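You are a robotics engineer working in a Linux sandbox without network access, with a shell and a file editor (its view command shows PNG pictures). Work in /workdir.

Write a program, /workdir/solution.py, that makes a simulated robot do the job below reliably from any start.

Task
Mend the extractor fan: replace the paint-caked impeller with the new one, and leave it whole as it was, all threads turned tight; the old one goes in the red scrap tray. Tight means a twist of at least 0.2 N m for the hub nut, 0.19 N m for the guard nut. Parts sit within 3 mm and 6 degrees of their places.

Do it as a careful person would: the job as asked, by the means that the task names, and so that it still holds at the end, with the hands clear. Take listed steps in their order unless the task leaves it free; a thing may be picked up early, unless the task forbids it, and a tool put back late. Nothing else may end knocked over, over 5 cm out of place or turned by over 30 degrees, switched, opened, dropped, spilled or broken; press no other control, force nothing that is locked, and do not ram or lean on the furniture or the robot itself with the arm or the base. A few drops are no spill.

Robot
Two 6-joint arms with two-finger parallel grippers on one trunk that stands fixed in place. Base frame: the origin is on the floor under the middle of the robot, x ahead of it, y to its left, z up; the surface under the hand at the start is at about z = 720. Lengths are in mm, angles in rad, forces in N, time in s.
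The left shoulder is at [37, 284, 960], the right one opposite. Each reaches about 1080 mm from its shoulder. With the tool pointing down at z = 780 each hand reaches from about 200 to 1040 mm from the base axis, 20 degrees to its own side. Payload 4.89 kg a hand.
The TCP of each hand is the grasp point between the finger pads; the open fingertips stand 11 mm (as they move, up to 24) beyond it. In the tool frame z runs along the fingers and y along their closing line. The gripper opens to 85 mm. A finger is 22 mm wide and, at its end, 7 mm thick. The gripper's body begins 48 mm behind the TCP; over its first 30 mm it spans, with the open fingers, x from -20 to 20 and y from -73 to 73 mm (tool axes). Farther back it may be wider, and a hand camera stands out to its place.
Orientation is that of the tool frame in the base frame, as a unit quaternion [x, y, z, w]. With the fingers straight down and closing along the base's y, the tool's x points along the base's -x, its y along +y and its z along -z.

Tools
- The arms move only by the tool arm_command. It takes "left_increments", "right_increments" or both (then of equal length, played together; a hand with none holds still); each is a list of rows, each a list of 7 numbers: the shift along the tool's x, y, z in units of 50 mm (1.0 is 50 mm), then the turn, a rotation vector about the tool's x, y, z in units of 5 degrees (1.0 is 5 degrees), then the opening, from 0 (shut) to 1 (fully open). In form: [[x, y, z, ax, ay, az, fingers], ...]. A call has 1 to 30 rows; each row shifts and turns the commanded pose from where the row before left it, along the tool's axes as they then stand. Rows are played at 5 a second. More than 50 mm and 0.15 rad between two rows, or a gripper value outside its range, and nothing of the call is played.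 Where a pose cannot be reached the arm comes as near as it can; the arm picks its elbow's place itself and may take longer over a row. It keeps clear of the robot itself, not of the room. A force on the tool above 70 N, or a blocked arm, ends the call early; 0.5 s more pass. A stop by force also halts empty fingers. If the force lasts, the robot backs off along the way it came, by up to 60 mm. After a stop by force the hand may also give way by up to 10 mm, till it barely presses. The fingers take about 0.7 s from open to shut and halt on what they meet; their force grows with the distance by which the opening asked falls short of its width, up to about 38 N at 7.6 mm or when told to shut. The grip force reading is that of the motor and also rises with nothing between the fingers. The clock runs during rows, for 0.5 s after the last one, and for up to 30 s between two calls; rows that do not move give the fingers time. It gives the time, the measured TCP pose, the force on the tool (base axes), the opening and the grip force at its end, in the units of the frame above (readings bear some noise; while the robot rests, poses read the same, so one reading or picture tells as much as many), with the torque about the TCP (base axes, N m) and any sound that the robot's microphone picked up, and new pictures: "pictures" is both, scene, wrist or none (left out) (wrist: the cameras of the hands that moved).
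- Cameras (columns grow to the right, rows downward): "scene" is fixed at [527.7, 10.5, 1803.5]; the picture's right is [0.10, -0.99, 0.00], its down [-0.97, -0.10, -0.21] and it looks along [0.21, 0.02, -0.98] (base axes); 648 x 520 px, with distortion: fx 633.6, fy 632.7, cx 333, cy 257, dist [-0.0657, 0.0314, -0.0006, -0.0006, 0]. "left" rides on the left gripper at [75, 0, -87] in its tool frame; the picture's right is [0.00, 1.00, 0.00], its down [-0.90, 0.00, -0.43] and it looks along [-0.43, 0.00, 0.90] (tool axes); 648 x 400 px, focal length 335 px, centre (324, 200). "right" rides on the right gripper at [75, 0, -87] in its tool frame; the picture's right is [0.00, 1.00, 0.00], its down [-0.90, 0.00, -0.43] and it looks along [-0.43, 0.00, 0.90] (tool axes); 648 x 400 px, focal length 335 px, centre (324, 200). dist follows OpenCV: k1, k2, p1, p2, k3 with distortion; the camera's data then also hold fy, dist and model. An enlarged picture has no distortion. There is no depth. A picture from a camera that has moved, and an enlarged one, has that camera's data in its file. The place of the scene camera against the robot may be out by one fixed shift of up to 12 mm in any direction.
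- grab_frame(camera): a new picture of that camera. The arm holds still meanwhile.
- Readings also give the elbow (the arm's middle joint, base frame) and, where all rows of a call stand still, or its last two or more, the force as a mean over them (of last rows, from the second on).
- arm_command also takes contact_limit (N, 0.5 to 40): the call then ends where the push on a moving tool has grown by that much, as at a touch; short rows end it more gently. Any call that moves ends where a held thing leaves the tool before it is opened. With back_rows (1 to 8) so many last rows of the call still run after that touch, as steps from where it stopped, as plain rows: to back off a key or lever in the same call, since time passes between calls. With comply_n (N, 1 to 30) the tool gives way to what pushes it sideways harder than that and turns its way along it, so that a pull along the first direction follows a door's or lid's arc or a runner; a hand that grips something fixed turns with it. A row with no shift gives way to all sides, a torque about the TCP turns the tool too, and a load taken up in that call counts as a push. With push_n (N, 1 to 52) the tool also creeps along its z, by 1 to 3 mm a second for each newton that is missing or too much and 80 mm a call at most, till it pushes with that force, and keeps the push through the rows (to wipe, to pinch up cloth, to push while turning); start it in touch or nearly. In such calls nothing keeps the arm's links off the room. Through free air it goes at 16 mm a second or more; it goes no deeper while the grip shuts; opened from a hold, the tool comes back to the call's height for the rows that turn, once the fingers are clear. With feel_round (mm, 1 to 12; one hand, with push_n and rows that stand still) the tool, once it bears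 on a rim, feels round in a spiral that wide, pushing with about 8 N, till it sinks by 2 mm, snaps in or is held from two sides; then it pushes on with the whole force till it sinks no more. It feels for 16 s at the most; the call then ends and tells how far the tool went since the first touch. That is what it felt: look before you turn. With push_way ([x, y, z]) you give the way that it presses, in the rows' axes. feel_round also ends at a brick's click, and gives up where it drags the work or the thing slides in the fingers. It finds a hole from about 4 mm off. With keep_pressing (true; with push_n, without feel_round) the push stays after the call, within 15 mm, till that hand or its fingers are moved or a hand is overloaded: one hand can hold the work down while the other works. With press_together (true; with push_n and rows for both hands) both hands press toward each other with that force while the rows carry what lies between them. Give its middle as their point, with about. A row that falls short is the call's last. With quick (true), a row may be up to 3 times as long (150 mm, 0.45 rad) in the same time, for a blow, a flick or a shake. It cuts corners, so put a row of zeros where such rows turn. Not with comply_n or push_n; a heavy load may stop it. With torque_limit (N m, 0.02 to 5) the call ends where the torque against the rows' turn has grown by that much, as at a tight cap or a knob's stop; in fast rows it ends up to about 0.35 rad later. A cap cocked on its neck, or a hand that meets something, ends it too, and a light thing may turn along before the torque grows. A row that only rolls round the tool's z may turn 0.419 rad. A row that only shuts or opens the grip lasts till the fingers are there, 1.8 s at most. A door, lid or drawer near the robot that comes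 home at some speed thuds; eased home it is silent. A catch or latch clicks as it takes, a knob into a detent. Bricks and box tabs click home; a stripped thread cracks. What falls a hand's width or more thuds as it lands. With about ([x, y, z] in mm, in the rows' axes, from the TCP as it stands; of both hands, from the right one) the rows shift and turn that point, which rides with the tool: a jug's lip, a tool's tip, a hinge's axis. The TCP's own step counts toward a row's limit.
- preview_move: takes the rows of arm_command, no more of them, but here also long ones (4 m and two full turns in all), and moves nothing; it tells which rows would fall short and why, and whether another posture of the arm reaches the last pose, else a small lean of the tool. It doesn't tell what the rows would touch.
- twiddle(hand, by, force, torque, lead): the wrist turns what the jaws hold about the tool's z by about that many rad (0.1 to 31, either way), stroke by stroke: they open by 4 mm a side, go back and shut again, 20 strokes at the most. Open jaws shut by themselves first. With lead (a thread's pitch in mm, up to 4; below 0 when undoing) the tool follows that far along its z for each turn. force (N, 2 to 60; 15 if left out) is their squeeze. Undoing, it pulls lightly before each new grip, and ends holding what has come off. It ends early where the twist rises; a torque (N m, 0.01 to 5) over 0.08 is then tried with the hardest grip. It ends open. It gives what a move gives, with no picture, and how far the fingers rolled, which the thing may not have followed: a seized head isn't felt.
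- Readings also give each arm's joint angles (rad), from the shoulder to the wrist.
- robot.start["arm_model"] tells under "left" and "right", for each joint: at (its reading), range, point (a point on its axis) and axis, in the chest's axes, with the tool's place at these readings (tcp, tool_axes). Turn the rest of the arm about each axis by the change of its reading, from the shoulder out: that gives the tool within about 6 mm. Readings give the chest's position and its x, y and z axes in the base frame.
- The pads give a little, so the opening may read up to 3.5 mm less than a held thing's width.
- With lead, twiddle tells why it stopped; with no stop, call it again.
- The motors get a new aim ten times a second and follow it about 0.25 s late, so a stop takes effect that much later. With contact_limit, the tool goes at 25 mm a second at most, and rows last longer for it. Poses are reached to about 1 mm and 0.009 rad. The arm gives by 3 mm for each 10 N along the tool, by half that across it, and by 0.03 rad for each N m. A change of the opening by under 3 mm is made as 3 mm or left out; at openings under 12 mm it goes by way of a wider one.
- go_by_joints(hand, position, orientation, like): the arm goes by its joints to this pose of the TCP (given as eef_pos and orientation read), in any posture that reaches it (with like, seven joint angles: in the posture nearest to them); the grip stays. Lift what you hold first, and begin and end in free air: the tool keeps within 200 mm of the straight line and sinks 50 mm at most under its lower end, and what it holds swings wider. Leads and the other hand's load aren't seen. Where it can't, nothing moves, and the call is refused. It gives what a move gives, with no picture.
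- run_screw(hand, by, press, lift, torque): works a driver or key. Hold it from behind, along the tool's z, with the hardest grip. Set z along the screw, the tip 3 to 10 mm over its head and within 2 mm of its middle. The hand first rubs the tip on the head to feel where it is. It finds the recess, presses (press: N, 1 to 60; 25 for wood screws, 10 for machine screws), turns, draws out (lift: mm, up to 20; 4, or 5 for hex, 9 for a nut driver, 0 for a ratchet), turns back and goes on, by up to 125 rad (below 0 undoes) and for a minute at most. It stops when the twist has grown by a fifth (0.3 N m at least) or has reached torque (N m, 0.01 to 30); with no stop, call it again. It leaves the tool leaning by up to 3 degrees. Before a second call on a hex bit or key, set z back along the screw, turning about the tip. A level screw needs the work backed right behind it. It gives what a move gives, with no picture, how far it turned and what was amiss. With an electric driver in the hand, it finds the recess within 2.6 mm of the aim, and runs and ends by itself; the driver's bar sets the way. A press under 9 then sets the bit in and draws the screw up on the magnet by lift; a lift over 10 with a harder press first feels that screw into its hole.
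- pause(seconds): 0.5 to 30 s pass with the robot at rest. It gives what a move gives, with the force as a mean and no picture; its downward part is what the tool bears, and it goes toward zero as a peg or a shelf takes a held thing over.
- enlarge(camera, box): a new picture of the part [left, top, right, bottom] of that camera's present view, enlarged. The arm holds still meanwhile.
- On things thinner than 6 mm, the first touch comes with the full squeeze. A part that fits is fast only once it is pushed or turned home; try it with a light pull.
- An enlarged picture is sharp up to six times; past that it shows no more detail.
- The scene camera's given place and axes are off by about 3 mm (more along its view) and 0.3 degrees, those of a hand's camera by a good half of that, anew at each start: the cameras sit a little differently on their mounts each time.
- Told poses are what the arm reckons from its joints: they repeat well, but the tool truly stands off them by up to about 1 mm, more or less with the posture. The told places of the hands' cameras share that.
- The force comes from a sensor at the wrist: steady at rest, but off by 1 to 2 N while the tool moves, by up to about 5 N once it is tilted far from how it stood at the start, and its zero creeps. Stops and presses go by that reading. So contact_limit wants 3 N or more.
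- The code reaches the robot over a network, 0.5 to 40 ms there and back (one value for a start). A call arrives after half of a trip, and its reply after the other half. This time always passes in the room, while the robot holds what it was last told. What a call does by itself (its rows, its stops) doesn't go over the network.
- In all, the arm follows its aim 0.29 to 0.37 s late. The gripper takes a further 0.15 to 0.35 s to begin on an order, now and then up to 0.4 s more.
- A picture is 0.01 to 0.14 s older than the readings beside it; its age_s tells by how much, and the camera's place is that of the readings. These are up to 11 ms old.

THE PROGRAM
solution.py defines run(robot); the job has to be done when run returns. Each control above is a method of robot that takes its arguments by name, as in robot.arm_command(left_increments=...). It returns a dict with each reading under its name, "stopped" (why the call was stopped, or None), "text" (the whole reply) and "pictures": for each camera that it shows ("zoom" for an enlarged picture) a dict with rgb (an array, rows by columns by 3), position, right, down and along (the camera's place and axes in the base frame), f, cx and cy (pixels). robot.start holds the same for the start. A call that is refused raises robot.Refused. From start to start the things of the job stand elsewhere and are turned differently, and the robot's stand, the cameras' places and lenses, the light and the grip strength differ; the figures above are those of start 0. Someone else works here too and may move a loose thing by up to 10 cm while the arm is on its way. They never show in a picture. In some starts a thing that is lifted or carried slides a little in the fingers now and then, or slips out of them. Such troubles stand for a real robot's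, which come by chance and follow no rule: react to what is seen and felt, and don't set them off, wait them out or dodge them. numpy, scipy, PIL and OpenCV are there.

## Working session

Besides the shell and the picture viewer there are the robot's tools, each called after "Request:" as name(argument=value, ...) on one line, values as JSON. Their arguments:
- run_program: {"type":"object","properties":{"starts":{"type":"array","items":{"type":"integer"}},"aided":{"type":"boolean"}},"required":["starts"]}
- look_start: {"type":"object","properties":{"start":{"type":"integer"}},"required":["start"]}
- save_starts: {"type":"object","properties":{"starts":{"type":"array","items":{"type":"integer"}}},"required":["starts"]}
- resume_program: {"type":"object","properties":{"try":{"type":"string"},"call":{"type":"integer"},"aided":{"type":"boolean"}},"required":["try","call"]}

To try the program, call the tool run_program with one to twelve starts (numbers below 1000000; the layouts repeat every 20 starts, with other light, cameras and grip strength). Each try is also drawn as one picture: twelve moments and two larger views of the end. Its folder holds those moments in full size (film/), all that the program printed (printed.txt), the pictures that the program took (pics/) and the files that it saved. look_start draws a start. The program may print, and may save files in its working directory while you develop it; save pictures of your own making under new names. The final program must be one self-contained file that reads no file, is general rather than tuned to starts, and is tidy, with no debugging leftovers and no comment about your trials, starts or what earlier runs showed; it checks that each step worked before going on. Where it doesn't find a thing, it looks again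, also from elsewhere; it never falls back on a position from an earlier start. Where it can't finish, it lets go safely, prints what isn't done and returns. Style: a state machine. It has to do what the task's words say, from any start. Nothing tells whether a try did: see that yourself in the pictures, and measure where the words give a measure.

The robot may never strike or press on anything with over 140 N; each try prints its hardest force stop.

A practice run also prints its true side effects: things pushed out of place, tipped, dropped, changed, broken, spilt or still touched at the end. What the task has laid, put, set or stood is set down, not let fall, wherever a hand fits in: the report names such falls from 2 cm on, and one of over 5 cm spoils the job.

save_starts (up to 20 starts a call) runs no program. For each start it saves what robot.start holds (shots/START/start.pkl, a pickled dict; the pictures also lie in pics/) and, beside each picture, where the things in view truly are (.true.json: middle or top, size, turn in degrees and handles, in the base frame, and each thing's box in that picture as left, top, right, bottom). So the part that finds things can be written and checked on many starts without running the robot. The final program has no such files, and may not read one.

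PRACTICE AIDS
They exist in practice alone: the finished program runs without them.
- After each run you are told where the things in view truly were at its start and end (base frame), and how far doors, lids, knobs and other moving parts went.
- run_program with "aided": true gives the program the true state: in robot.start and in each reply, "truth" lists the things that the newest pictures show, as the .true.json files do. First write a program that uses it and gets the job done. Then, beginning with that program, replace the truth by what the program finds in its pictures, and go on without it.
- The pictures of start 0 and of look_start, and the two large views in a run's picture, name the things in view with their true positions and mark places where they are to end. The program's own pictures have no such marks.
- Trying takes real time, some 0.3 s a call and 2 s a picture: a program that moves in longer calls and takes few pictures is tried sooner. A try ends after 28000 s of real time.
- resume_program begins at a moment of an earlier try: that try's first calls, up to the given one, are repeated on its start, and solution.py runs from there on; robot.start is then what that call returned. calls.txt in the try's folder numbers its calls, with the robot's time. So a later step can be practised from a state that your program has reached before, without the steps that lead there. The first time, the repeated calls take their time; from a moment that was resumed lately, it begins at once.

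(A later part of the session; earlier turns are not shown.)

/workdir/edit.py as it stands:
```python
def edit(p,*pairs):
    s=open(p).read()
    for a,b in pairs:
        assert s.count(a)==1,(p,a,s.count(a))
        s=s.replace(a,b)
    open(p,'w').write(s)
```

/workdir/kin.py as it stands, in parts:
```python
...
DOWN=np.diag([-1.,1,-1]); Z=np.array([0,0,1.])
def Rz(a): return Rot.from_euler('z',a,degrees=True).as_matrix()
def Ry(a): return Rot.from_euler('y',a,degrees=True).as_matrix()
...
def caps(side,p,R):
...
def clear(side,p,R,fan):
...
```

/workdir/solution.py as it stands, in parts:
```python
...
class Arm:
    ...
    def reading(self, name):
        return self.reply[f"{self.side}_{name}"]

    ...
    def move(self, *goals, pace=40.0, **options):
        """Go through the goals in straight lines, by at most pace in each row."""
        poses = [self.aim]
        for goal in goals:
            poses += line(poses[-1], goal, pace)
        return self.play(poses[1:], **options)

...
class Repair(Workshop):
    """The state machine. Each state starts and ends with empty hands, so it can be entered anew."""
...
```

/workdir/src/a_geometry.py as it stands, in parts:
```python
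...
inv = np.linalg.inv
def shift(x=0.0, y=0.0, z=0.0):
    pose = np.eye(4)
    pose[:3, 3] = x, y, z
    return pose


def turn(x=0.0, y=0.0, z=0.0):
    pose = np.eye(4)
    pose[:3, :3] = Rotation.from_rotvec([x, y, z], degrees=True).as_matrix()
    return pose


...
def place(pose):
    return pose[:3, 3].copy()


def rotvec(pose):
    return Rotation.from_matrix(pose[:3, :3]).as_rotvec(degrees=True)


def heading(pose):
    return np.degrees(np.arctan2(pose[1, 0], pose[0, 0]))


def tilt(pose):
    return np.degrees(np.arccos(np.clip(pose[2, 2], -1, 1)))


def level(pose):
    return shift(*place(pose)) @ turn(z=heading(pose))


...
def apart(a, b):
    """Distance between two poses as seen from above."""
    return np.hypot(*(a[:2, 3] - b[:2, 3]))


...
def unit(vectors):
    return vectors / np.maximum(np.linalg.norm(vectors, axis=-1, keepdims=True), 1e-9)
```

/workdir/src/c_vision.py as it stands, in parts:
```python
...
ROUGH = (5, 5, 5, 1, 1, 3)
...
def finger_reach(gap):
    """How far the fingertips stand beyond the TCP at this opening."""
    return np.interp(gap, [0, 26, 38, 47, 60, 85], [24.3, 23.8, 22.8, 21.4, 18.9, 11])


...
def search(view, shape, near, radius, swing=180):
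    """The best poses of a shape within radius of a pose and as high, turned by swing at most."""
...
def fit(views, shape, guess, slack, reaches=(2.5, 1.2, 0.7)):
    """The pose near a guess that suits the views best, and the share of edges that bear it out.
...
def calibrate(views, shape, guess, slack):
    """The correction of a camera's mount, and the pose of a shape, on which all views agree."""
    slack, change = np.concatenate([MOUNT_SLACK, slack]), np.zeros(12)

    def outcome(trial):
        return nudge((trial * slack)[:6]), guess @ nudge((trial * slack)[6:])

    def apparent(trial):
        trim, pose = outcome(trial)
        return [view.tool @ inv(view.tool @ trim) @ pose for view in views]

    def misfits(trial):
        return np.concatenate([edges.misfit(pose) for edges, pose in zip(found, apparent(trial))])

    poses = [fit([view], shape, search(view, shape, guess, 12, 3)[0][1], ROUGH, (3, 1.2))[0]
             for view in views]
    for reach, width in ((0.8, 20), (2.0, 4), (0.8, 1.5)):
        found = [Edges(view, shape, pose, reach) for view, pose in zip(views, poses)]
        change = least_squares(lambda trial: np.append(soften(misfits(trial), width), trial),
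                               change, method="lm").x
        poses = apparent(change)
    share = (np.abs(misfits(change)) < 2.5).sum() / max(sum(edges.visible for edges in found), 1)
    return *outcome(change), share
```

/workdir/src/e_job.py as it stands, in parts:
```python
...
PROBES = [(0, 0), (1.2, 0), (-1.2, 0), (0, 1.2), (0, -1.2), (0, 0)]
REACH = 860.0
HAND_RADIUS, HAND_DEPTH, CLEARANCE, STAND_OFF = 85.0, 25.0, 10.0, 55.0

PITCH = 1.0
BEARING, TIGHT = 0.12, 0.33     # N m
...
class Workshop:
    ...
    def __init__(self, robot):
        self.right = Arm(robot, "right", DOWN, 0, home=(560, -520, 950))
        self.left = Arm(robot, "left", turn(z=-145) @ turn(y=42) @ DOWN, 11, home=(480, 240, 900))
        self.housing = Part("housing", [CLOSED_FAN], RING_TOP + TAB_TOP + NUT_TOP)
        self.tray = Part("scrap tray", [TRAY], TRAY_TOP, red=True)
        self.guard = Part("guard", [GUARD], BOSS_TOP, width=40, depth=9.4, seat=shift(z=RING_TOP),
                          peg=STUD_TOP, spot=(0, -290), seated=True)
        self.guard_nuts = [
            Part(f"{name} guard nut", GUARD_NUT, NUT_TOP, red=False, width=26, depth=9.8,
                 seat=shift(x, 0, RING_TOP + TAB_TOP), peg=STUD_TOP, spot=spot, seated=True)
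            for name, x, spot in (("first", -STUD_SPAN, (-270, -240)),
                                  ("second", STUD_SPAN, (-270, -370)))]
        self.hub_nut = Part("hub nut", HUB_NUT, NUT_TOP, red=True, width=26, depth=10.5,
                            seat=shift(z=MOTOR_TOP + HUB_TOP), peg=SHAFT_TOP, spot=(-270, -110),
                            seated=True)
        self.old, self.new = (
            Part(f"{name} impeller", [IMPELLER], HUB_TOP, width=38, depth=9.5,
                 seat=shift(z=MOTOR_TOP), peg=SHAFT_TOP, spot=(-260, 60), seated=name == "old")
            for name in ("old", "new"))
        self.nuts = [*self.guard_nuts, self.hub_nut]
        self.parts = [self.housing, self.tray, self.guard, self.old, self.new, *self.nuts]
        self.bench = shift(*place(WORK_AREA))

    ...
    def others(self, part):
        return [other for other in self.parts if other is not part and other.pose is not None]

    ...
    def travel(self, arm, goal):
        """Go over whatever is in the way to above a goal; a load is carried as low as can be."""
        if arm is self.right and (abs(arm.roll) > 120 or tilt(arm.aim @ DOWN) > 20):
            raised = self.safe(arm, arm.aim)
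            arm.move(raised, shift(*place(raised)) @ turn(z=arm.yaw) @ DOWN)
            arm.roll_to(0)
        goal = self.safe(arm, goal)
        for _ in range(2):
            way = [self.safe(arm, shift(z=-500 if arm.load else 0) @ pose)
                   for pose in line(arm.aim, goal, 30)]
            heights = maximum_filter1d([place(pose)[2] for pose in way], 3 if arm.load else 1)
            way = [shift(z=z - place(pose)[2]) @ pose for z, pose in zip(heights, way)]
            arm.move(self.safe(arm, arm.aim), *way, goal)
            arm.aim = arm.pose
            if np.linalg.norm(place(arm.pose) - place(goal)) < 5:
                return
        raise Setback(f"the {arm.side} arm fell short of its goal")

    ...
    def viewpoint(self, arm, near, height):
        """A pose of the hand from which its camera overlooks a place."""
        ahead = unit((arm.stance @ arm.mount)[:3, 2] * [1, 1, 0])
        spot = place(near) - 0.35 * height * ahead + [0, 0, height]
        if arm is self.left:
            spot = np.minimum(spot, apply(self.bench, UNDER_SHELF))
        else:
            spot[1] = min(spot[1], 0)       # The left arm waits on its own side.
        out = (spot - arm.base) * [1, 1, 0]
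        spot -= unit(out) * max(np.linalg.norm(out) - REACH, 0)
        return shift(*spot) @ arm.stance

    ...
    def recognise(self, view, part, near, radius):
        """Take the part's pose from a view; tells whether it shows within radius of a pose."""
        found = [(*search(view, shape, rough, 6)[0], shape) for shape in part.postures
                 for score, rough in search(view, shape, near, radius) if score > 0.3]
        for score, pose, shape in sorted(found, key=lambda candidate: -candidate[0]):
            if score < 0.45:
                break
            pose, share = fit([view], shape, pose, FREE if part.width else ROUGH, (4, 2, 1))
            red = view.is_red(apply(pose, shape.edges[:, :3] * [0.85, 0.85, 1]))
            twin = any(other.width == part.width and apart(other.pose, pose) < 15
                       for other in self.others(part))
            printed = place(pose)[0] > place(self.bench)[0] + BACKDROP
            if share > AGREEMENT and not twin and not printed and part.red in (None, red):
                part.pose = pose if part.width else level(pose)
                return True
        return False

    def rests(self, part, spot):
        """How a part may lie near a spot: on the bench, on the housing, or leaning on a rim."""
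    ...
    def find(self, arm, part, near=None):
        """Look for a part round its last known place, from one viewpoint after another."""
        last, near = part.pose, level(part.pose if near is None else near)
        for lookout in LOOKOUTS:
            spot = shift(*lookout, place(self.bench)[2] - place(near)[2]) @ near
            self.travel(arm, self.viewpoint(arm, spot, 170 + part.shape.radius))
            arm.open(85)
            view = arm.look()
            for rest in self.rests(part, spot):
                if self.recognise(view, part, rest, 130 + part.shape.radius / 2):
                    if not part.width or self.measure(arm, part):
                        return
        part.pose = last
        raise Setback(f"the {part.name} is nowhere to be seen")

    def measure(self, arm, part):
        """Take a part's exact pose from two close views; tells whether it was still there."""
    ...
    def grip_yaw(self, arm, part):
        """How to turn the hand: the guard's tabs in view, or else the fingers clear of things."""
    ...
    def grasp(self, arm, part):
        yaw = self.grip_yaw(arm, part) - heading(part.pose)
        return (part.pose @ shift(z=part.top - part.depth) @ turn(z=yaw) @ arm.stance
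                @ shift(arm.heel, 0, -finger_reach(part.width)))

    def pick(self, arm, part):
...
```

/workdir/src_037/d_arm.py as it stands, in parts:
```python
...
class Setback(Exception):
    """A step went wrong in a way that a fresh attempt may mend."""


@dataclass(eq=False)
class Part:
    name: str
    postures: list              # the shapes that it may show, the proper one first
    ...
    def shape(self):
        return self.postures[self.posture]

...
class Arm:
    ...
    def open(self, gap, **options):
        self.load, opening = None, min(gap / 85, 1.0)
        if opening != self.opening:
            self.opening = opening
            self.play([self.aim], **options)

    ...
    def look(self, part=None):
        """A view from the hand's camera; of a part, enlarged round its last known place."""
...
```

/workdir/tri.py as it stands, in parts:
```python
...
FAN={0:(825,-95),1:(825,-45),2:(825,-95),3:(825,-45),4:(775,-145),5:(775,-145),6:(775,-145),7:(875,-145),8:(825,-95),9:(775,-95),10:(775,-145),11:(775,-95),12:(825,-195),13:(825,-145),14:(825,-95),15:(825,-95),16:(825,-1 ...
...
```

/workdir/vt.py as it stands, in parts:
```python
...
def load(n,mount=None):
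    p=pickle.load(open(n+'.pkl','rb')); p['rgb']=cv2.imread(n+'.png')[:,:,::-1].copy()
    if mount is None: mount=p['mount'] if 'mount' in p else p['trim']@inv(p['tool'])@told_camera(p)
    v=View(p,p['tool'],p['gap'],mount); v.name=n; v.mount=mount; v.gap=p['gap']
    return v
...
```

```bash
cd /workdir && grep -n " T " runs/041_start54/log.txt | tail -12; sed -n 700,737p runs/041_start54/log.txt | grep -v search | cut -c1-200; grep -n "fell short" -B6 runs/041_start47/log.txt | grep -v search | cut -c1-220 | head -30; ls; ls exp
```

```text
489:            T paint-caked impeller (718.0, -73.0, 774.0, -107.0, 45)
492:            T paint-caked impeller (718.0, -73.0, 848.0, -106.0, 45)
494:            T paint-caked impeller (700.0, -73.0, 842.0, -111.0, 1)
496:            T paint-caked impeller (701.0, -73.0, 842.0, -96.0, 0)
498:            T paint-caked impeller (563.0, -39.0, 749.0, -114.0, 1)
500:            T paint-caked impeller (563.0, -39.0, 732.0, -114.0, 1)
502:            T paint-caked impeller (563.0, -38.0, 732.0, -113.0, 0)
516:            T paint-caked impeller (563.0, -40.0, 732.0, -113.0, 0)
519:            T paint-caked impeller (563.0, -39.0, 749.0, -113.0, 0)
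521:            T paint-caked impeller (824.0, -97.0, 842.0, -112.0, 0)
525:            T paint-caked impeller (824.0, -97.0, 847.0, -112.0, 0)
526:            T paint-caked impeller (805.0, -93.0, 794.0, -118.0, 34)
  #499 r _play_drop<travel          t=831.1 n10 [486.1   0.4 959. ] e [1.7 0.4 0. ] [ 0.1  0.1 -0.3] F [0.4, -0.2, 0.6] Tz -0.01 gap 85.2 j6 32 
      fit recognise<find IMPELLER v [87] [646.19 206.26 724.26   9.1   93.04] d [2.58 1.03 1.38] stray 10.89 share 0.99
      fit recognise<find IMPELLER v [87] [ 631.2   186.67  747.09   16.15 -130.25] d [-0.41  3.44 -1.79] stray 10.05 share 0.64
  #502 r _play_drop<open            t=838.8 n1 [486.1   0.3 959. ] e [ 0.  -0.1  0. ] [-0. -0. -0.] F [0.2, -0.4, 0.3] Tz -0.02 gap 58.4 j6 32 
845-      fit recognise<find HUB_NUT[2] v [90] [889.92 -20.56 779.08   2.54  37.51] d [ 0.76  0.11 -0.92] stray 2.52 share 0.68
846-  #593 r _play_drop<open            t=949.3 n1 [ 772.  -105.1  911.5] e [-0.1  0.   0.3] [-0.  -0.  -0.1] F [0.4, 0.8, -0.3] Tz 0.0 gap 45.9 j6 14 
847-  #594 r _play_drop<travel          t=951.4 n8 [876.1 -31.2 869.6] e [-17.2 -12.1   6.3] [ 0.1 -0.6 -0.9] F [0.1, 0.5, 0.2] Tz 0.01 gap 45.9 j6 13 
848-  #595 r _play_drop<travel          t=952.4 n3 [876.1 -31.3 869.4] e [-17.2 -12.2   6.1] [ 0.1 -0.6 -0.9] F [0.2, 0.3, 0.1] Tz 0.02 gap 45.9 j6 13 
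849:!! SETBACK drop test 3 : Setback('the right arm fell short of its goal')
--
853-  #598 r _play_drop<travel          t=956.5 n6 [ 873.5 -144.9  873.2] e [ -1.6  -0.5 -19.8] [ 0.5 -0.1 -0.1] F [0.7, 1.3, -0.2] Tz 0.01 gap 65.9 j6 10 
854-  #599 r _play_drop<travel          t=957.7 n3 [ 875.1 -145.2  892.3] e [-0.  -0.8 -0.7] [-0.3  0.1 -0. ] F [0.3, 0.6, -0.3] Tz 0.0 gap 65.9 j6 10 
855-      fit follow_housing<visit_housing BASE_PLATE v [91] [ 874.54 -144.72  727.99    0.    -89.91] d [-0.59 -0.32 -0.  ] stray 0.75 share 1.00
856-  #602 r _play_drop<open            t=960.0 n1 [ 875.1 -145.2  892.2] e [ 0.   0.  -0.1] [0.  0.  0.5] F [0.1, 0.8, -0.4] Tz 0.0 gap 45.9 j6 9 
857-  #603 r _play_drop<travel          t=961.8 n7 [887.1 -51.1 870.9] e [ -6.2 -32.    7.6] [ 0.5 -1.  -0.9] F [0.1, 0.3, -0.1] Tz 0.01 gap 45.9 j6 12 
858-  #604 r _play_drop<travel          t=962.8 n4 [886.6 -49.2 870. ] e [ -6.7 -30.1   6.7] [ 0.5 -1.  -0.9] F [0.5, 0.5, 0.2] Tz 0.02 gap 45.9 j6 12 
859:!! SETBACK drop test 3 : Setback('the right arm fell short of its goal')
--
863-  #607 r _play_drop<travel          t=966.7 n6 [ 872.9 -144.4  874. ] e [ -2.2  -0.  -19. ] [ 0.3 -0.2  0. ] F [0.6, 1.4, 0.0] Tz 0.01 gap 65.9 j6 10 
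864-  #608 r _play_drop<travel          t=967.9 n3 [ 874.8 -145.2  893.2] e [-0.3 -0.8  0.2] [-0.3 -0.1  0.1] F [0.5, 0.9, -0.3] Tz 0.0 gap 65.9 j6 10 
865-      fit follow_housing<visit_housing BASE_PLATE v [92] [ 874.56 -144.32  727.99    0.    -89.99] d [-0.58  0.08 -0.  ] stray 0.67 share 1.00
866-  #611 r _play_drop<open            t=970.3 n1 [ 874.8 -145.1  893.1] e [ 0.   0.1 -0.1] [-0.  0. -0.] F [0.6, 1.0, -0.2] Tz 0.0 gap 45.9 j6 10 
867-  #612 r _play_drop<travel          t=972.0 n7 [887.5 -52.9 870.2] e [ -5.8 -33.8   6.9] [ 0.2 -0.9 -1.5] F [0.5, 0.9, -0.3] Tz 0.02 gap 45.9 j6 12 
868-  #613 r _play_drop<travel          t=973.0 n4 [887.2 -50.4 869.6] e [ -6.1 -31.3   6.3] [ 0.4 -1.  -1.5] F [0.1, 0.6, -0.1] Tz 0.02 gap 45.9 j6 12 
869:!! SETBACK drop test 3 : Setback('the right arm fell short of its goal')
__pycache__
build.sh
dev2.py
devlib.py
drift.py
drops.py
e1.py
e10.py
e2.py
e3.py
e4.py
e5.py
e6.py
e7.py
e8.py
e9.py
edit.py
exp
final_028.py
idstat.py
k2.py
k3.py
kin.py
mk.sh
mont.py
my
ortho.py
pics
runs
shots
solution.py
src
src_022
src_027
src_037
start0
survey.py
t1.py
t2.py
t3.py
t4.py
thr.py
tri.py
unused.py
vt.py
audit.py
cal2.py
cal3.py
e1.py
e2.py
e3.py
regress.py
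tilt1.py
tilt2.py
```

View /workdir/runs/041_start54/film.png

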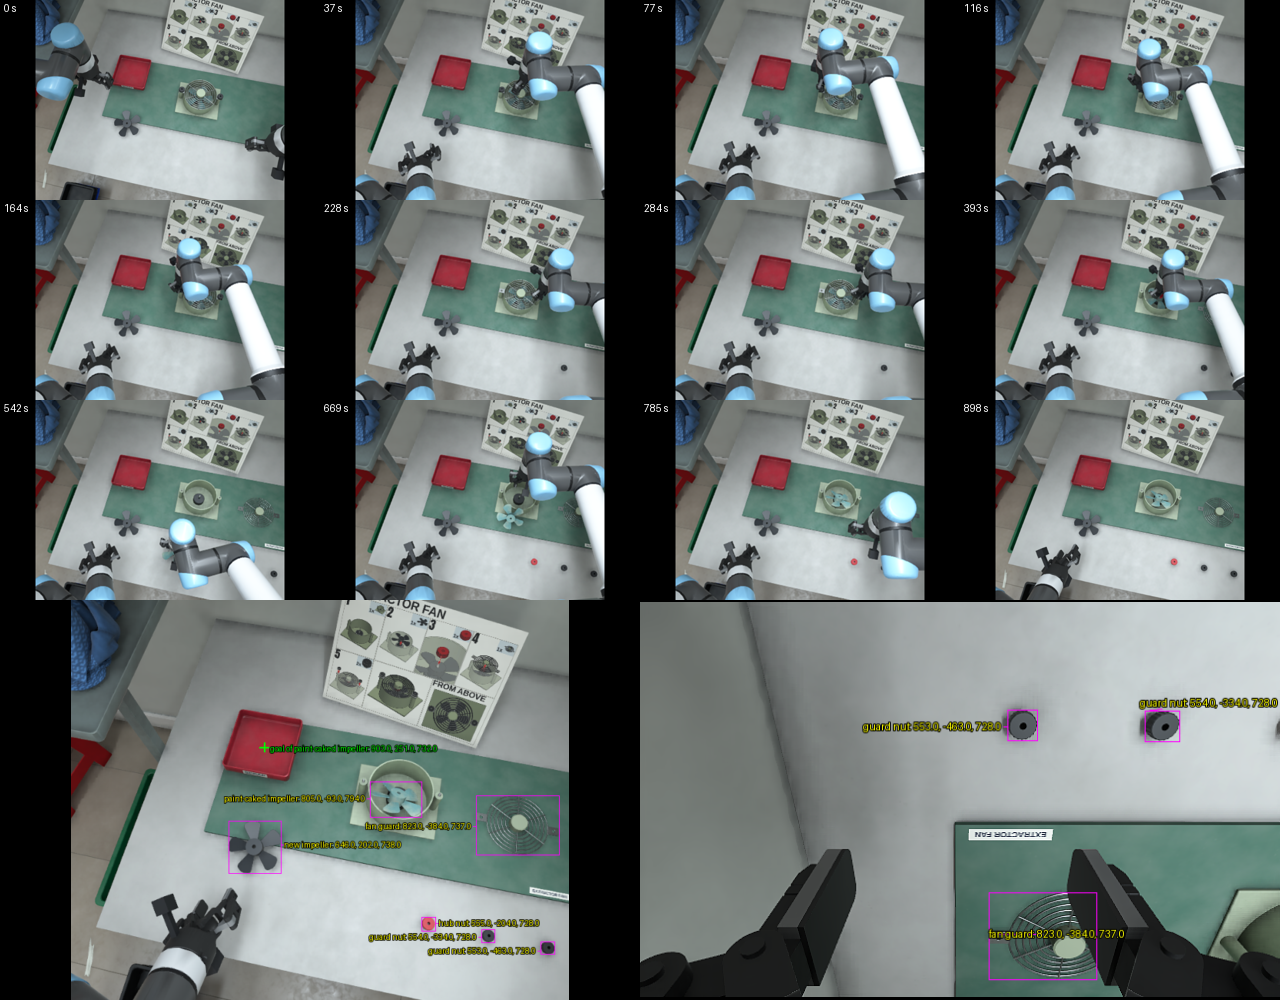

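```bash
cd /workdir && ls my; grep -il shelf *.py exp/*.py runs/*/printed.txt 2>/dev/null | head; cat kin.py | head -60; grep -h "outside" runs/*/printed.txt runs/*/log.txt 2>/dev/null | cut -c1-260 | sort | uniq -c | sort -rn | head -20
```

```text
a.png
b.png
end028.png
log.txt
m.png
m1.png
m2.png
m3.png
m_r.png
s10.png
s12.png
s13.png
s15.png
s4.png
s5.png
scenes0.png
scenes1.png
survey_left.png
survey_right.png
tray88.png
trays.png
v
final_028.py
solution.py
import numpy as np
from scipy.spatial.transform import Rotation as Rot
from tri import FAN
DOWN=np.diag([-1.,1,-1]); Z=np.array([0,0,1.])
def Rz(a): return Rot.from_euler('z',a,degrees=True).as_matrix()
def Ry(a): return Rot.from_euler('y',a,degrees=True).as_matrix()
def Rx(a): return Rot.from_euler('x',a,degrees=True).as_matrix()
def links(side,p,R):
    s=1 if side=='left' else -1
    p=np.array(p,float); B=np.array([60,420.*s,960]); z=R[:,2]
    w3=p-142*z
    d=w3-B; r=np.hypot(*d[:2]); az=np.arctan2(d[1],d[0])+s*np.arcsin(134/r)
    f=np.array([np.cos(az),np.sin(az),0]); n=-s*np.array([-np.sin(az),np.cos(az),0])  # inward
    a=np.cross(n,z); a/=np.linalg.norm(a)
    if a@f<0 and abs(a@f)>1e-6: a=-a
    w2=w3-100*a-100*(-z)*0
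    # the joint-5 axis is square to the tool's z
    return B,f,n,w3,w2,a
def caps(side,p,R):
    s=1 if side=='left' else -1
    p=np.array(p,float); B=np.array([60,420.*s,960]); z=R[:,2]
    w3=p-242*z
    d=w3-B; r=np.hypot(*d[:2]); az=np.arctan2(d[1],d[0])+s*np.arcsin(134/r)
    f=np.array([np.cos(az),np.sin(az),0]); n=-s*np.array([-np.sin(az),np.cos(az),0])
    a=np.cross(n,z); a/=np.linalg.norm(a)
    if a@f<0: a=-a
    w2=w3-100*a; w1=w2-127*n
    u,v=(w1-B)@f,(w1-B)[2]; L=np.hypot(u,v)
    if L>816.8: return None,L
    al=np.arccos((425**2+L*L-392**2)/(2*425*L)); th=np.arctan2(v,u)+al
    E=B+425*(np.cos(th)*f+np.sin(th)*Z)+7*n
    return {'elbow':(E+20*n,E+140*n,58),'fore':(E,w1,40),'w1':(w1-20*n,w1+120*n,44),'w2':(w2-15*a,w2+110*a,44),'w3':(w3-20*z,w3+100*z,44),'grip':(w3+100*z,p-60*z,60),'cam':(p+R@[75,0,-87],p+R@[40,0,-110],28)},L
def clear(side,p,R,fan):
    c,L=caps(side,p,R)
    if c is None: return None,L,None
    lo=np.array([fan[0]-141,fan[1]+507,1078]);hi=np.array([fan[0]+189,fan[1]+1000,1110])
    boxes=[(lo,hi),(lo+[30,100,0],hi+[0,0,110]),(np.array([fan[0]-10,fan[1]+595,0]),np.array([fan[0]+50,fan[1]+640,1100]))]
    best=(1e9,None)
    for k,(a,b,r) in c.items():
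        P=a+(b-a)*np.linspace(0,1,30)[:,None]
        for lo,hi in boxes:
            d=np.linalg.norm(np.maximum(0,np.maximum(lo-P,P-hi)),axis=1).min()-r
            if d<best[0]: best=(d,k)
    return round(best[0]),round(L),best[1]
NEW={0:(703,179),1:(708,250),2:(699,166),3:(647,290),4:(632,289),5:(630,143),6:(639,203),7:(685,230),8:(719,132),9:(589,271),10:(599,243),11:(614,248),12:(729,241),13:(689,272),14:(646,202),15:(702,300),16:(722,247),17:(695,90),18:(601,230),19:(672,168)}
if __name__=='__main__':
    print('hit',clear('left',[584.4,288.4,839.2],Ry(14.6)@DOWN,FAN[4]),caps('left',[584.4,288.4,839.2],Ry(14.6)@DOWN)[0]['fore'])
    print(caps('left',[581.2,197.8,989.5],DOWN)[0]['fore'])
    for name,R in [('vert',DOWN),('out20',Ry(-20)@DOWN),('out30',Ry(-30)@DOWN),('diag20',Rz(35)@Ry(-20)@DOWN),('diag30',Rz(35)@Ry(-30)@DOWN),('left20',Rx(20)@DOWN)]:
        print(name,R[:,2].round(2))
        for z in (768,810): print('  tray',z,[clear('left',[FAN[i][0]+78,FAN[i][1]+346,z],R,FAN[i])[0] for i in range(20)])
        for z in (764,810,860): print('  new',z,[clear('left',[*NEW[i],z],R,FAN[i])[0] for i in range(20)])
      1 go t=16.5 p [584.4, 288.4, 839.2] rv [-0.23 14.59  0.  ] F [-0.3, -0.1, -0.5] T [0.01, -0.01, -0.04] gap 85.2 gf 0.0 j6 -0.009 stop stopped in row 8 (left hand): the arm was blocked (forearm on something outside); the commanded pose is now the measured one
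      1 While trying to drop test 6: the left arm was stopped in row 1 (left hand): the arm was blocked (forearm on something outside); the commanded pose is now the measured one.
      1 !! SETBACK drop test 6 : Setback('the left arm was stopped in row 1 (left hand): the arm was blocked (forearm on something outside); the commanded pose is now the measured one')
      1   #684 l _play_drop<open            t=1014.2 n1 [781.6 101.9 789.9] e [ 1.7 -1.1 10.5] [-0.1 -1.1  0.2] F [-0.4, 4.8, 5.8] Tz -0.24 gap 34.8 j6 -139 stopped in row 1 (left hand): the arm was blocked (forearm on something outside); the comm
      1   #604 l _play_drop<grip            t=911.1 n21 [780.4 160.7 811.9] e [-6.2 -5.  27.8] [-0.3 -0.8 -0.2] F [-0.1, 0.5, 0.7] Tz -0.06 gap 58.3 j6 -146 stopped in row 20 (left hand): the arm was blocked (forearm on something outside); the com
      1   #588 l _play_drop<grip            t=891.8 n21 [780.8 161.1 811.8] e [-5.4 -4.6 26.6] [ 0.  -0.5 -0.1] F [0.0, 0.0, 0.8] Tz 0.03 gap 58.3 j6 -146 stopped in row 21 (left hand): the arm was blocked (forearm on something outside); the com
      1   #572 l _play_drop<grip            t=872.1 n21 [782.1 160.8 812.4] e [-4.  -4.9 27.4] [-0.  -0.5 -0.1] F [0.3, -0.4, 0.6] Tz 0.08 gap 58.3 j6 -147 stopped in row 21 (left hand): the arm was blocked (forearm on something outside); the com
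      1      ["left joints allow a turn about the tool's z of: [2.967, -2.967]", 'the left forearm leant on something, up to 546 N', 'hardest press of base, trunk or arm so far: 529 N', 'stops so far: 1', 'stopped in row 8 (left hand): the arm was blocked (forearm on 
```

```bash
cd /workdir && grep -n "SETBACK" -B5 runs/041_start56/log.txt | grep -v "search" | cut -c1-250 | head -40; grep -n "SETBACK" -B4 runs/040_start41/log.txt | grep -v search | cut -c1-250 | grep -B4 "arm was" | head
```

```text
382-      fit grip<pick IMPELLER v [41] [563.49 -81.18 719.57   0.17 -89.73] d [-0.74  1.31 -0.09] stray 2.20 share 0.93
383-  #324 l _play_drop<lift            t=542.9 n4 [558.6 -87.  776.2] e [0.2 0.2 0. ] [ 0. -0.  0.] F [-0.1, 1.6, 0.0] Tz -0.1 gap 37.2 j6 -100 
384-            T paint-caked impeller (565.0, -85.0, 749.0, -90.0, 0)
385-            T paint-caked impeller (788.0, 111.0, 751.0, -76.0, 18)
386-   DROP old impeller row 11 hand at [-49.12 -43.5   78.95]
387:!! SETBACK drop test 0 : Setback('the old impeller slipped out of the fingers')
--
450-      fit grip<pick IMPELLER v [54] [562.74 -80.68 719.27   0.13 -76.47] d [-1.04  2.24  0.01] stray 2.52 share 0.93
451-  #379 l _play_drop<lift            t=615.6 n4 [557.6 -86.6 776. ] e [-0.2  0.1 -0.4] [-0. -0. -0.] F [0.2, 1.9, 0.4] Tz -0.1 gap 35.2 j6 -100 
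452-            T paint-caked impeller (565.0, -85.0, 749.0, -77.0, 0)
453-            T paint-caked impeller (839.0, 138.0, 770.0, -76.0, 2)
454-   DROP old impeller row 13 hand at [-5.03 -5.48 79.53]
455:!! SETBACK drop test 1 : Setback('the old impeller slipped out of the fingers')
--
517-      fit grip<pick IMPELLER v [67] [563.37 -82.64 719.72   0.09 -76.69] d [-0.98  1.88 -0.09] stray 2.39 share 0.92
518-  #434 l _play_drop<lift            t=685.8 n4 [558.2 -88.7 775.5] e [-0.1  0.1  0.1] [ 0.1 -0.   0.1] F [-0.4, 1.9, 0.4] Tz -0.12 gap 35.2 j6 -100 
519-            T paint-caked impeller (565.0, -87.0, 749.0, -77.0, 0)
520-            T paint-caked impeller (798.0, 111.0, 753.0, -75.0, 21)
521-   DROP old impeller row 11 hand at [-49.7  -44.55  79.23]
522:!! SETBACK drop test 2 : Setback('the old impeller slipped out of the fingers')
--
586-      fit grip<pick IMPELLER v [80] [563.66 -81.94 719.67   0.07 -75.9 ] d [-0.82  1.56 -0.07] stray 2.41 share 0.93
587-  #489 l _play_drop<lift            t=757.5 n4 [558.6 -87.9 775.4] e [ 0.1  0.  -0.2] [-0. -0.  0.] F [0.4, 1.4, 0.4] Tz -0.06 gap 35.2 j6 -100 
588-            T paint-caked impeller (566.0, -86.0, 749.0, -76.0, 0)
589-            T paint-caked impeller (742.0, 64.0, 740.0, -77.0, 0)
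590-   DROP old impeller row 9 hand at [-95.33 -81.12  78.04]
591:!! SETBACK drop test 3 : Setback('the old impeller slipped out of the fingers')
--
654-      fit grip<pick IMPELLER v [93] [563.31 -82.49 720.01   0.06 -76.45] d [-0.5   1.39 -0.14] stray 1.49 share 0.89
655-  #544 l _play_drop<lift            t=824.6 n4 [558.  -88.2 775.5] e [ 0.2  0.5 -0.1] [ 0.   0.  -0.1] F [0.0, 2.2, 0.2] Tz -0.13 gap 35.2 j6 -99 
656-            T paint-caked impeller (566.0, -86.0, 749.0, -77.0, 0)
657-            T paint-caked impeller (889.0, 187.0, 744.0, -76.0, 0)
658-   DROP old impeller row 14 hand at [-4.7  -7.22 78.04]
659:!! SETBACK drop test 4 : Setback('the old impeller slipped out of the fingers')
--
721-      fit grip<pick IMPELLER v [106] [563.4  -82.61 719.06   0.09 -76.56] d [-0.18  1.48  0.02] stray 1.86 share 0.89
722-  #599 l _play_drop<lift            t=898.2 n4 [558.3 -88.4 774.7] e [-0.1  0.2 -0.1] [ 0. -0. -0.] F [-0.2, 1.4, 0.4] Tz -0.09 gap 35.2 j6 -100 
723-            T paint-caked impeller (565.0, -87.0, 749.0, -77.0, 0)
724-            T paint-caked impeller (848.0, 150.0, 763.0, -80.0, 17)
725-   DROP old impeller row 14 hand at [-5.37 -6.45 78.48]
```

```bash
cd /workdir && grep -n "blocked" -B8 runs/041_start56/log.txt | grep -v search | cut -c1-220 | head -40; cat > /tmp/k.py <<'E'
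import sys; sys.path.insert(0,'/workdir')
from kin import *
S=Rz(-145)@Ry(42)@DOWN
print(set(map(tuple,[FAN[i][:2] for i in range(20)])))
for fan in [(775,-145),(875,-145),(775,-45),(875,-45),(825,-95)]:
    print(fan)
    for name,off in (('rim near',(20,280)),('tray',(78,346)),('rim far',(130,400))):
        row=[]
        for way in [None]+list(range(0,360,45)):
            T=np.eye(3) if way is None else Rz(way)@Ry(22)@Rz(-way)
            R=T@S; p=np.array([fan[0]+off[0],fan[1]+off[1],775])
            row.append(tuple(clear('left',q,R,fan)[0] for q in (p,p-55*R[:,2],p+R@[0,60,-80])))
        print('  ',name,[min(r) if None not in r else None for r in row])
E
python3 /tmp/k.py
```

```text
842-  #674 l _play_drop<open            t=1002.0 n1 [724.3 121.1 901.4] e [ 0.   0.  -0.1] [0.1 0.  0. ] F [-0.2, 1.2, 1.0] Tz -0.05 gap 58.0 j6 -128 
843-  #675 l _play_drop<travel          t=1003.8 n6 [739.8  21.9 863.7] e [-0.7 -0.2 -1.1] [ 0.1 -0.  -0.1] F [-1.1, 2.5, 0.8] Tz -0.28 gap 58.0 j6 -132 
844-  #678 l _play_drop<measure         t=1005.9 n2 [732.1  81.3 841. ] e [ 0.2 -0.3  1. ] [ 0.2 -0.1 -0.2] F [-0.5, 1.6, 0.0] Tz -0.13 gap 58.0 j6 -136 
847-      fit identify<measure IMPELLER v [124, 125] [804.14 108.01 748.67  29.73  88.63] d [ 1.39  0.1  -1.51] stray 2.33 share 0.95
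848-  #681 l _play_drop<grip            t=1012.0 n21 [779.9 100.6 787.8] e [ 0.  -2.4  8.4] [-0.3 -0.6 -0.3] F [-0.9, 2.2, -0.5] Tz -0.24 gap 58.0 j6 -139 
849-      fit grip<pick IMPELLER v [126] [804.34 107.89 748.82  29.77  88.55] d [ 0.2  -0.12  0.15] stray 0.33 share 0.98
850:  #684 l _play_drop<open            t=1014.2 n1 [781.6 101.9 789.9] e [ 1.7 -1.1 10.5] [-0.1 -1.1  0.2] F [-0.4, 4.8, 5.8] Tz -0.24 gap 34.8 j6 -139 stopped in row 1 (left hand): the arm was blocked (forearm on somet
851-            T paint-caked impeller (801.0, 101.0, 762.0, -61.0, 30)
852:!! SETBACK drop test 6 : Setback('the left arm was stopped in row 1 (left hand): the arm was blocked (forearm on something outside); the commanded pose is now the measured one')
{(825, -195), (825, -45), (825, -145), (875, -145), (775, -145), (775, -95), (825, -95)}
(775, -145)
   rim near [136, 102, 72, 97, 139, 169, 183, 175, 144]
   tray [83, 46, 14, 46, 93, 120, 134, 124, 90]
   rim far [47, 5, -33, -5, 61, 90, 102, 89, 51]
(875, -145)
   rim near [161, 119, 74, 103, 171, 209, 225, 209, 168]
   tray [114, None, 24, 55, 128, 170, 186, 169, None]
   rim far [75, None, -9, 13, 83, 113, 138, 144, None]
(775, -45)
   rim near [160, 128, 82, 113, 157, 185, 202, 199, 172]
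   tray [105, 73, 35, 61, 109, 135, 150, 147, 118]
   rim far [65, 32, -8, 17, 76, 101, 115, 109, 77]
(875, -45)
   rim near [180, 140, 83, 116, 186, 221, 237, 228, 190]
   tray [130, 87, 36, 62, 143, 178, 195, 183, 141]
   rim far [90, None, 2, 27, 100, 127, 148, 157, 112]
(825, -95)
   rim near [159, 121, 78, 108, 163, 195, 210, 201, 167]
   tray [107, 67, 29, 58, 118, 149, 164, 153, 116]
   rim far [70, 31, -16, 12, 81, 119, 136, 123, 82]
```

```bash
cd /workdir && cat > /tmp/k.py <<'E'
import sys; sys.path.insert(0,'/workdir')
from kin import *
S=Rz(-145)@Ry(42)@DOWN
def pts(side,p,R):
    c,L=caps(side,p,R)
    if c is None: return None
    s=1 if side=='left' else -1
    B=np.array([60,420.*s,960]); E=c['elbow']
    c['upper']=(B+(E[1]-E[0])*(137/120),E[1],55)
    return [(k,a+(b-a)*np.linspace(0,1,20)[:,None],r) for k,(a,b,r) in c.items()]
def gap(A,B):
    return min((np.linalg.norm(P[:,None]-Q[None],axis=2).min()-r-q,k,l) for k,P,r in A for l,Q,q in B)
L0=pts('left',[480,240,900],S)
print('hit',gap(pts('right',[606,216,843],DOWN),L0), gap(pts('right',[606,216,843],Rz(45)@Ry(16)@DOWN),L0),gap(pts('right',[483,113,958],DOWN),L0))
for home in ([480,240,900],[480,330,900],[480,400,900],[500,450,900],[520,380,880]):
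    A=pts('left',home,S); print(home,'shelf',clear('left',home,S,(775,-145)),'elbow',caps('left',home,S)[0]['elbow'][0].round(), 'wrist1',caps('left',home,S)[0]['fore'][1].round())
    for x in (420,480,540,600,700):
        print('   x',x,[int(min(gap(pts('right',[x,y,z],Rz(a)@DOWN),A)[0] for z in (750,830,950) for a in (-80,0,80))) for y in (0,50,100,150,200,250)])
E
python3 /tmp/k.py
```

```text
hit (np.float64(-2.848169266682177), 'cam', 'grip') (np.float64(41.704642148770375), 'cam', 'grip') (np.float64(-10.931496467136782), 'grip', 'grip')
[480, 240, 900] shelf (181, 293, 'cam') elbow [ 127.  361. 1376.] wrist1 [ 316.  300. 1038.]
   x 420 [25, -18, -54, -80, -114, -78]
   x 480 [44, 6, -33, -58, -82, -91]
   x 540 [78, 37, 6, -13, -50, -54]
   x 600 [113, 82, 55, 18, -3, -11]Traceback (most recent call last):
  File "/tmp/k.py", line 18, in <module>
    print('   x',x,[int(min(gap(pts('right',[x,y,z],Rz(a)@DOWN),A)[0] for z in (750,830,950) for a in (-80,0,80))) for y in (0,50,100,150,200,250)])
                        ~~~^^^^^^^^^^^^^^^^^^^^^^^^^^^^^^^^^^^^^^^^^^^^^^^^^^^^^^^^^^^^^^^^^^^^^^^^^^^^^^^^^^^^^^
  File "/tmp/k.py", line 18, in <genexpr>
    print('   x',x,[int(min(gap(pts('right',[x,y,z],Rz(a)@DOWN),A)[0] for z in (750,830,950) for a in (-80,0,80))) for y in (0,50,100,150,200,250)])
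                            ~~~^^^^^^^^^^^^^^^^^^^^^^^^^^^^^^^^^^^
  File "/tmp/k.py", line 12, in gap
    return min((np.linalg.norm(P[:,None]-Q[None],axis=2).min()-r-q,k,l) for k,P,r in A for l,Q,q in B)
                                                                                     ^
TypeError: 'NoneType' object is not iterable
```

```bash
cd /workdir && sed -i 's/^def gap(A,B):/def gap(A,B):\n    if A is None: return (999,0,0)/; s/for home in (.*/for home in ([480,330,900],[480,400,900],[480,450,900],[430,450,900],[450,500,900]):/' /tmp/k.py && python3 /tmp/k.py; python3 - <<'E'
import pickle,glob,numpy as np
for d in sorted(glob.glob('/workdir/shots/*/start.pkl'),key=lambda s:int(s.split('/')[-2]))[:20]:
    s=pickle.load(open(d,'rb')); print(d.split('/')[-2], s['left_eef_pos'], s['right_eef_pos'], s['chest position'], np.round(s['arm_model']['left']['point'][0]))
E
```

```text
hit (np.float64(-2.848169266682177), 'cam', 'grip') (np.float64(41.704642148770375), 'cam', 'grip') (np.float64(-10.931496467136782), 'grip', 'grip')
[480, 330, 900] shelf (144, 238, 'cam') elbow [ 117.  383. 1380.] wrist1 [ 285.  376. 1026.]
   x 420 [104, 60, 16, -27, -56, -88]
   x 480 [126, 79, 36, 0, -40, -60]
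   x 540 [151, 110, 69, 30, 2, -22]
   x 600 [185, 144, 107, 77, 47, 12]
   x 700 [247, 215, 186, 150, 121, 999]
[480, 400, 900] shelf (140, 208, 'cam') elbow [ 113.  397. 1382.] wrist1 [ 259.  428. 1019.]
   x 420 [171, 125, 79, 34, -10, -49]
   x 480 [191, 145, 98, 53, 13, -24]
   x 540 [212, 168, 126, 86, 45, 11]
   x 600 [242, 202, 160, 121, 87, 63]
   x 700 [299, 261, 227, 197, 164, 999]
[480, 450, 900] shelf (140, 194, 'cam') elbow [ 113.  406. 1382.] wrist1 [ 241.  460. 1015.]
   x 420 [218, 170, 124, 79, 34, -10]
   x 480 [238, 193, 145, 98, 53, 13]
   x 540 [258, 212, 168, 126, 86, 45]
   x 600 [284, 242, 202, 160, 121, 87]
   x 700 [339, 299, 261, 227, 197, 999]
[430, 450, 900] shelf (187, 141, 'cam') elbow [  70.  395. 1385.] wrist1 [ 186.  454. 1015.]
   x 420 [234, 189, 142, 94, 49, 7]
   x 480 [254, 208, 163, 120, 82, 39]
   x 540 [279, 236, 196, 154, 114, 80]
   x 600 [311, 270, 229, 191, 157, 129]
   x 700 [368, 332, 297, 267, 234, 999]
[450, 500, 900] shelf (168, 155, 'cam') elbow [  90.  406. 1385.] wrist1 [ 191.  483. 1013.]
   x 420 [264, 219, 176, 133, 89, 42]
   x 480 [292, 248, 201, 155, 110, 69]
   x 540 [315, 270, 226, 184, 144, 102]
   x 600 [342, 300, 259, 218, 178, 142]
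   x 700 [371, 350, 318, 283, 250, 999]
0 [581.2, 197.8, 989.5] [645.8, -299.7, 1049.2] [0.0, 0.0, 960.0] [ 60. 420.   0.]
1 [561.7, 273.4, 1075.8] [658.6, -256.8, 1014.1] [0.1, -0.1, 960.3] [ 60. 420.   0.]
2 [594.4, 191.6, 1056.9] [544.8, -298.7, 1052.7] [-0.1, 0.0, 960.1] [ 60. 420.   0.]
3 [511.8, 228.4, 1013.2] [684.9, -319.3, 992.3] [-0.0, 0.1, 959.9] [ 60. 420.   0.]
4 [520.3, 209.0, 1077.8] [630.0, -337.8, 1067.0] [0.0, 0.0, 960.0] [ 60. 420.   0.]
5 [611.7, 158.3, 1067.0] [627.7, -257.5, 988.2] [-0.0, 0.1, 959.9] [ 60. 420.   0.]
6 [574.2, 151.4, 996.0] [586.0, -303.5, 1022.3] [-0.2, -0.2, 959.9] [ 60. 420.   0.]
7 [540.6, 147.9, 1073.9] [596.6, -311.6, 1048.9] [-0.1, 0.0, 960.1] [ 60. 420.   0.]
8 [536.5, 162.6, 1010.7] [595.5, -244.9, 982.9] [-0.1, 0.1, 960.1] [ 60. 420.   0.]
9 [631.7, 240.1, 1078.9] [617.6, -303.2, 1044.9] [0.1, 0.1, 959.8] [ 60. 420.   0.]
10 [532.8, 173.8, 1078.7] [671.7, -328.5, 1012.4] [-0.1, 0.1, 960.1] [ 60. 420.   0.]
11 [665.6, 262.6, 1034.0] [605.3, -314.4, 978.3] [-0.1, 0.1, 960.0] [ 60. 420.   0.]
12 [571.6, 197.8, 1056.6] [638.0, -440.3, 1004.8] [-0.1, -0.2, 960.0] [ 60. 420.   0.]
13 [522.4, 204.0, 1036.7] [595.2, -332.4, 1031.5] [-0.0, -0.0, 960.2] [ 60. 420.   0.]
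14 [510.2, 231.1, 1055.0] [607.6, -285.6, 988.5] [-0.1, -0.1, 959.9] [ 60. 420.   0.]
15 [590.5, 293.9, 980.1] [527.1, -192.1, 980.2] [-0.0, -0.1, 960.0] [ 60. 420.   0.]
16 [535.9, 164.6, 1077.3] [592.0, -359.3, 1057.0] [-0.0, -0.0, 960.0] [ 60. 420.   0.]
17 [711.6, 246.3, 988.6] [515.8, -372.0, 1049.3] [0.1, -0.0, 960.0] [ 60. 420.   0.]
18 [576.5, 229.0, 1044.2] [600.7, -253.8, 984.9] [0.1, -0.0, 960.0] [ 60. 420.   0.]
19 [612.0, 145.4, 1082.1] [683.1, -313.3, 1059.7] [-0.1, 0.1, 960.0] [ 60. 420.   0.]
```

```bash
cd /workdir && cp -r src src_041 && python3 - <<'E'
from edit import edit
edit('src/c_vision.py',
("""    poses = [fit([view], shape, search(view, shape, guess, 12, 3)[0][1], ROUGH, (3, 1.2))[0]
             for view in views]
""","""    def seen_in(view):
        matches = [search(view, shape, shift(z=z) @ guess, 14, 0)[0] for z in range(-8, 9, 2)]
        _, rough = max(matches, key=lambda match: match[0])
        return fit([view], shape, rough, ROUGH, (3, 1.2))[0]

    poses = [seen_in(view) for view in views]
"""))
edit('src/d_arm.py',
('''    """A step went wrong in a way that a fresh attempt may mend."""
''','''    """A step went wrong in a way that a fresh attempt may mend."""


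class OutOfReach(Setback):
    """An arm can't get to a pose, or mustn't."""
'''))
edit('src/e_job.py',
("""REACH = 860.0
""","""REACH = 860.0
RIGHT_BOUND = 180.0     # Beyond this y the right hand would meet the waiting left one.
LEFT_SWAY = 20.0        # Farther off its stance the left forearm would meet shelf or bench.
"""),
("home=(480, 240, 900)","home=(480, 400, 900)"),
('''        if arm is self.right and (abs(arm.roll) > 120''','''        if arm is self.right and place(goal)[1] > RIGHT_BOUND:
            raise OutOfReach("the right arm has to keep to its side")
        if arm is self.right and (abs(arm.roll) > 120'''),
('raise Setback(f"the {arm.side} arm fell short of its goal")','raise OutOfReach(f"the {arm.side} arm fell short of its goal")'),
("""        else:
            spot[1] = min(spot[1], 0)       # The left arm waits on its own side.
""",""),
("""            twin = any(other.width == part.width and apart(other.pose, pose) < 15
                       for other in self.others(part))
""","""            twin = any(other.width == part.width and apart(other.pose, pose) < 1.2 * shape.radius
                       for other in self.others(part))
"""),
("""            self.travel(arm, self.viewpoint(arm, spot, 170 + part.shape.radius))
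            arm.open(85)
            view = arm.look()
            for rest in self.rests(part, spot):
                if self.recognise(view, part, rest, 130 + part.shape.radius / 2):
                    if not part.width or self.measure(arm, part):
                        return
""","""            with suppress(OutOfReach):
                self.travel(arm, self.viewpoint(arm, spot, 170 + part.shape.radius))
                arm.open(85)
                view = arm.look()
                for rest in self.rests(part, spot):
                    if self.recognise(view, part, rest, 130 + part.shape.radius / 2):
                        if not part.width or self.measure(arm, part):
                            return
"""),
("""        yaw = self.grip_yaw(arm, part) - heading(part.pose)
        return (part.pose @ shift(z=part.top - part.depth) @ turn(z=yaw) @ arm.stance
                @ shift(arm.heel, 0, -finger_reach(part.width)))
""","""        middle = part.pose @ shift(z=part.top - part.depth)
        if arm is self.left and tilt(middle) > LEFT_SWAY:
            lean = rotvec(inv(level(middle)) @ middle)
            middle = level(middle) @ turn(*LEFT_SWAY * unit(lean))
        yaw = self.grip_yaw(arm, part) - heading(middle)
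        return middle @ turn(z=yaw) @ arm.stance @ shift(arm.heel, 0, -finger_reach(part.width))
"""))
E
grep -n "twin" -A1 src/e_job.py
cat > /tmp/k2.py <<'E'
import sys; sys.path.insert(0,'/workdir')
from kin import *
from scipy.spatial.transform import Slerp
S=Rz(-145)@Ry(42)@DOWN
H=np.array([480,400,900.])
for fan in sorted({tuple(FAN[i][:2]) for i in range(20)}):
    out=[]
    for off in ((-100,350,903),(78,346,830),(60,440,830),(-200,30,903),(-260,60,820),(-140,430,830)):
        p=np.array([fan[0]+off[0],fan[1]+off[1],off[2]])
        out.append(min(clear('left',p+(H-p)*t,S,fan)[0] for t in np.linspace(0,1,12)))
    sl=Slerp([0,1],Rot.from_matrix([DOWN,S]))
    for z in (980,1085):
        p=np.array([450,180,z]); out.append(min(clear('left',p+(H-p)*t,sl(t).as_matrix(),fan)[0] for t in np.linspace(0,1,20)))
    print(fan,out)
E
python3 /tmp/k2.py
```

```text
114:            twin = any(other.width == part.width and apart(other.pose, pose) < 1.2 * shape.radius
115-                       for other in self.others(part))
--
117:            if share > AGREEMENT and not twin and not printed and part.red in (None, red):
118-                part.pose = pose if part.width else level(pose)
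(775, -145) [77, 68, 43, 133, 140, 99, 140, 140]
(775, -95) [93, 80, 51, 141, 141, 105, 141, 141]
(825, -195) [77, 68, 47, 162, 178, 104, 184, 174]
(825, -145) [90, 78, 53, 171, 183, 108, 187, 187]
(825, -95) [104, 88, 60, 182, 188, 113, 188, 188]
(825, -45) [119, 99, 67, 197, 197, 119, 197, 197]
(875, -145) [99, 88, 62, 208, 222, 114, 236, 234]
```

```bash
cd /workdir && sed -i 's/for home in (.*/for home in ([480,400,900],[470,440,900]):/; s/for x in (420,480,540,600,700)/for x in (240,300,360,420,480,540,600)/' /tmp/k.py && python3 /tmp/k.py
```

```text
hit (np.float64(-2.848169266682177), 'cam', 'grip') (np.float64(41.704642148770375), 'cam', 'grip') (np.float64(-10.931496467136782), 'grip', 'grip')
[480, 400, 900] shelf (140, 208, 'cam') elbow [ 113.  397. 1382.] wrist1 [ 259.  428. 1019.]
   x 240 [158, 109, 60, 14, -23, -50]
   x 300 [156, 106, 56, 6, -42, -60]
   x 360 [161, 112, 63, 16, -25, -52]
   x 420 [171, 125, 79, 34, -10, -49]
   x 480 [191, 145, 98, 53, 13, -24]
   x 540 [212, 168, 126, 86, 45, 11]
   x 600 [242, 202, 160, 121, 87, 63]
[470, 440, 900] shelf (150, 185, 'cam') elbow [ 105.  403. 1383.] wrist1 [ 234.  453. 1016.]
   x 240 [165, 123, 86, 38, -5, -32]
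   x 300 [185, 136, 87, 37, -11, -60]
   x 360 [196, 147, 99, 52, 6, -31]
   x 420 [211, 165, 119, 74, 28, -17]
   x 480 [232, 185, 138, 92, 50, 13]
   x 540 [253, 208, 164, 124, 83, 44]
   x 600 [280, 239, 198, 157, 121, 90]
```

```bash
cd /workdir && cat src/a_*.py src/b_*.py src/c_*.py src/d_*.py src/e_*.py > solution.py && cat >> solution.py <<'E'

def run(robot):
    w = Repair(robot); a = w.left
    a.move(shift(450, 180, place(a.aim)[2]) @ DOWN, shift(480, 240, 900) @ a.stance)
    for p in ((480, 240, 900), (480, 320, 900), (480, 400, 900), (470, 440, 900), (500, 440, 900), (480, 400, 830), (480, 240, 900)):
        a.move(shift(*p) @ a.stance)
        print(p, place(a.pose), np.degrees(a.reading("joint angles")).round(), a.reading("elbow"), rotvec(inv(a.aim) @ a.pose).round(1))
        if p[1] == 440: robot.grab_frame(camera="scene")
E
```

```text
(no output)
```

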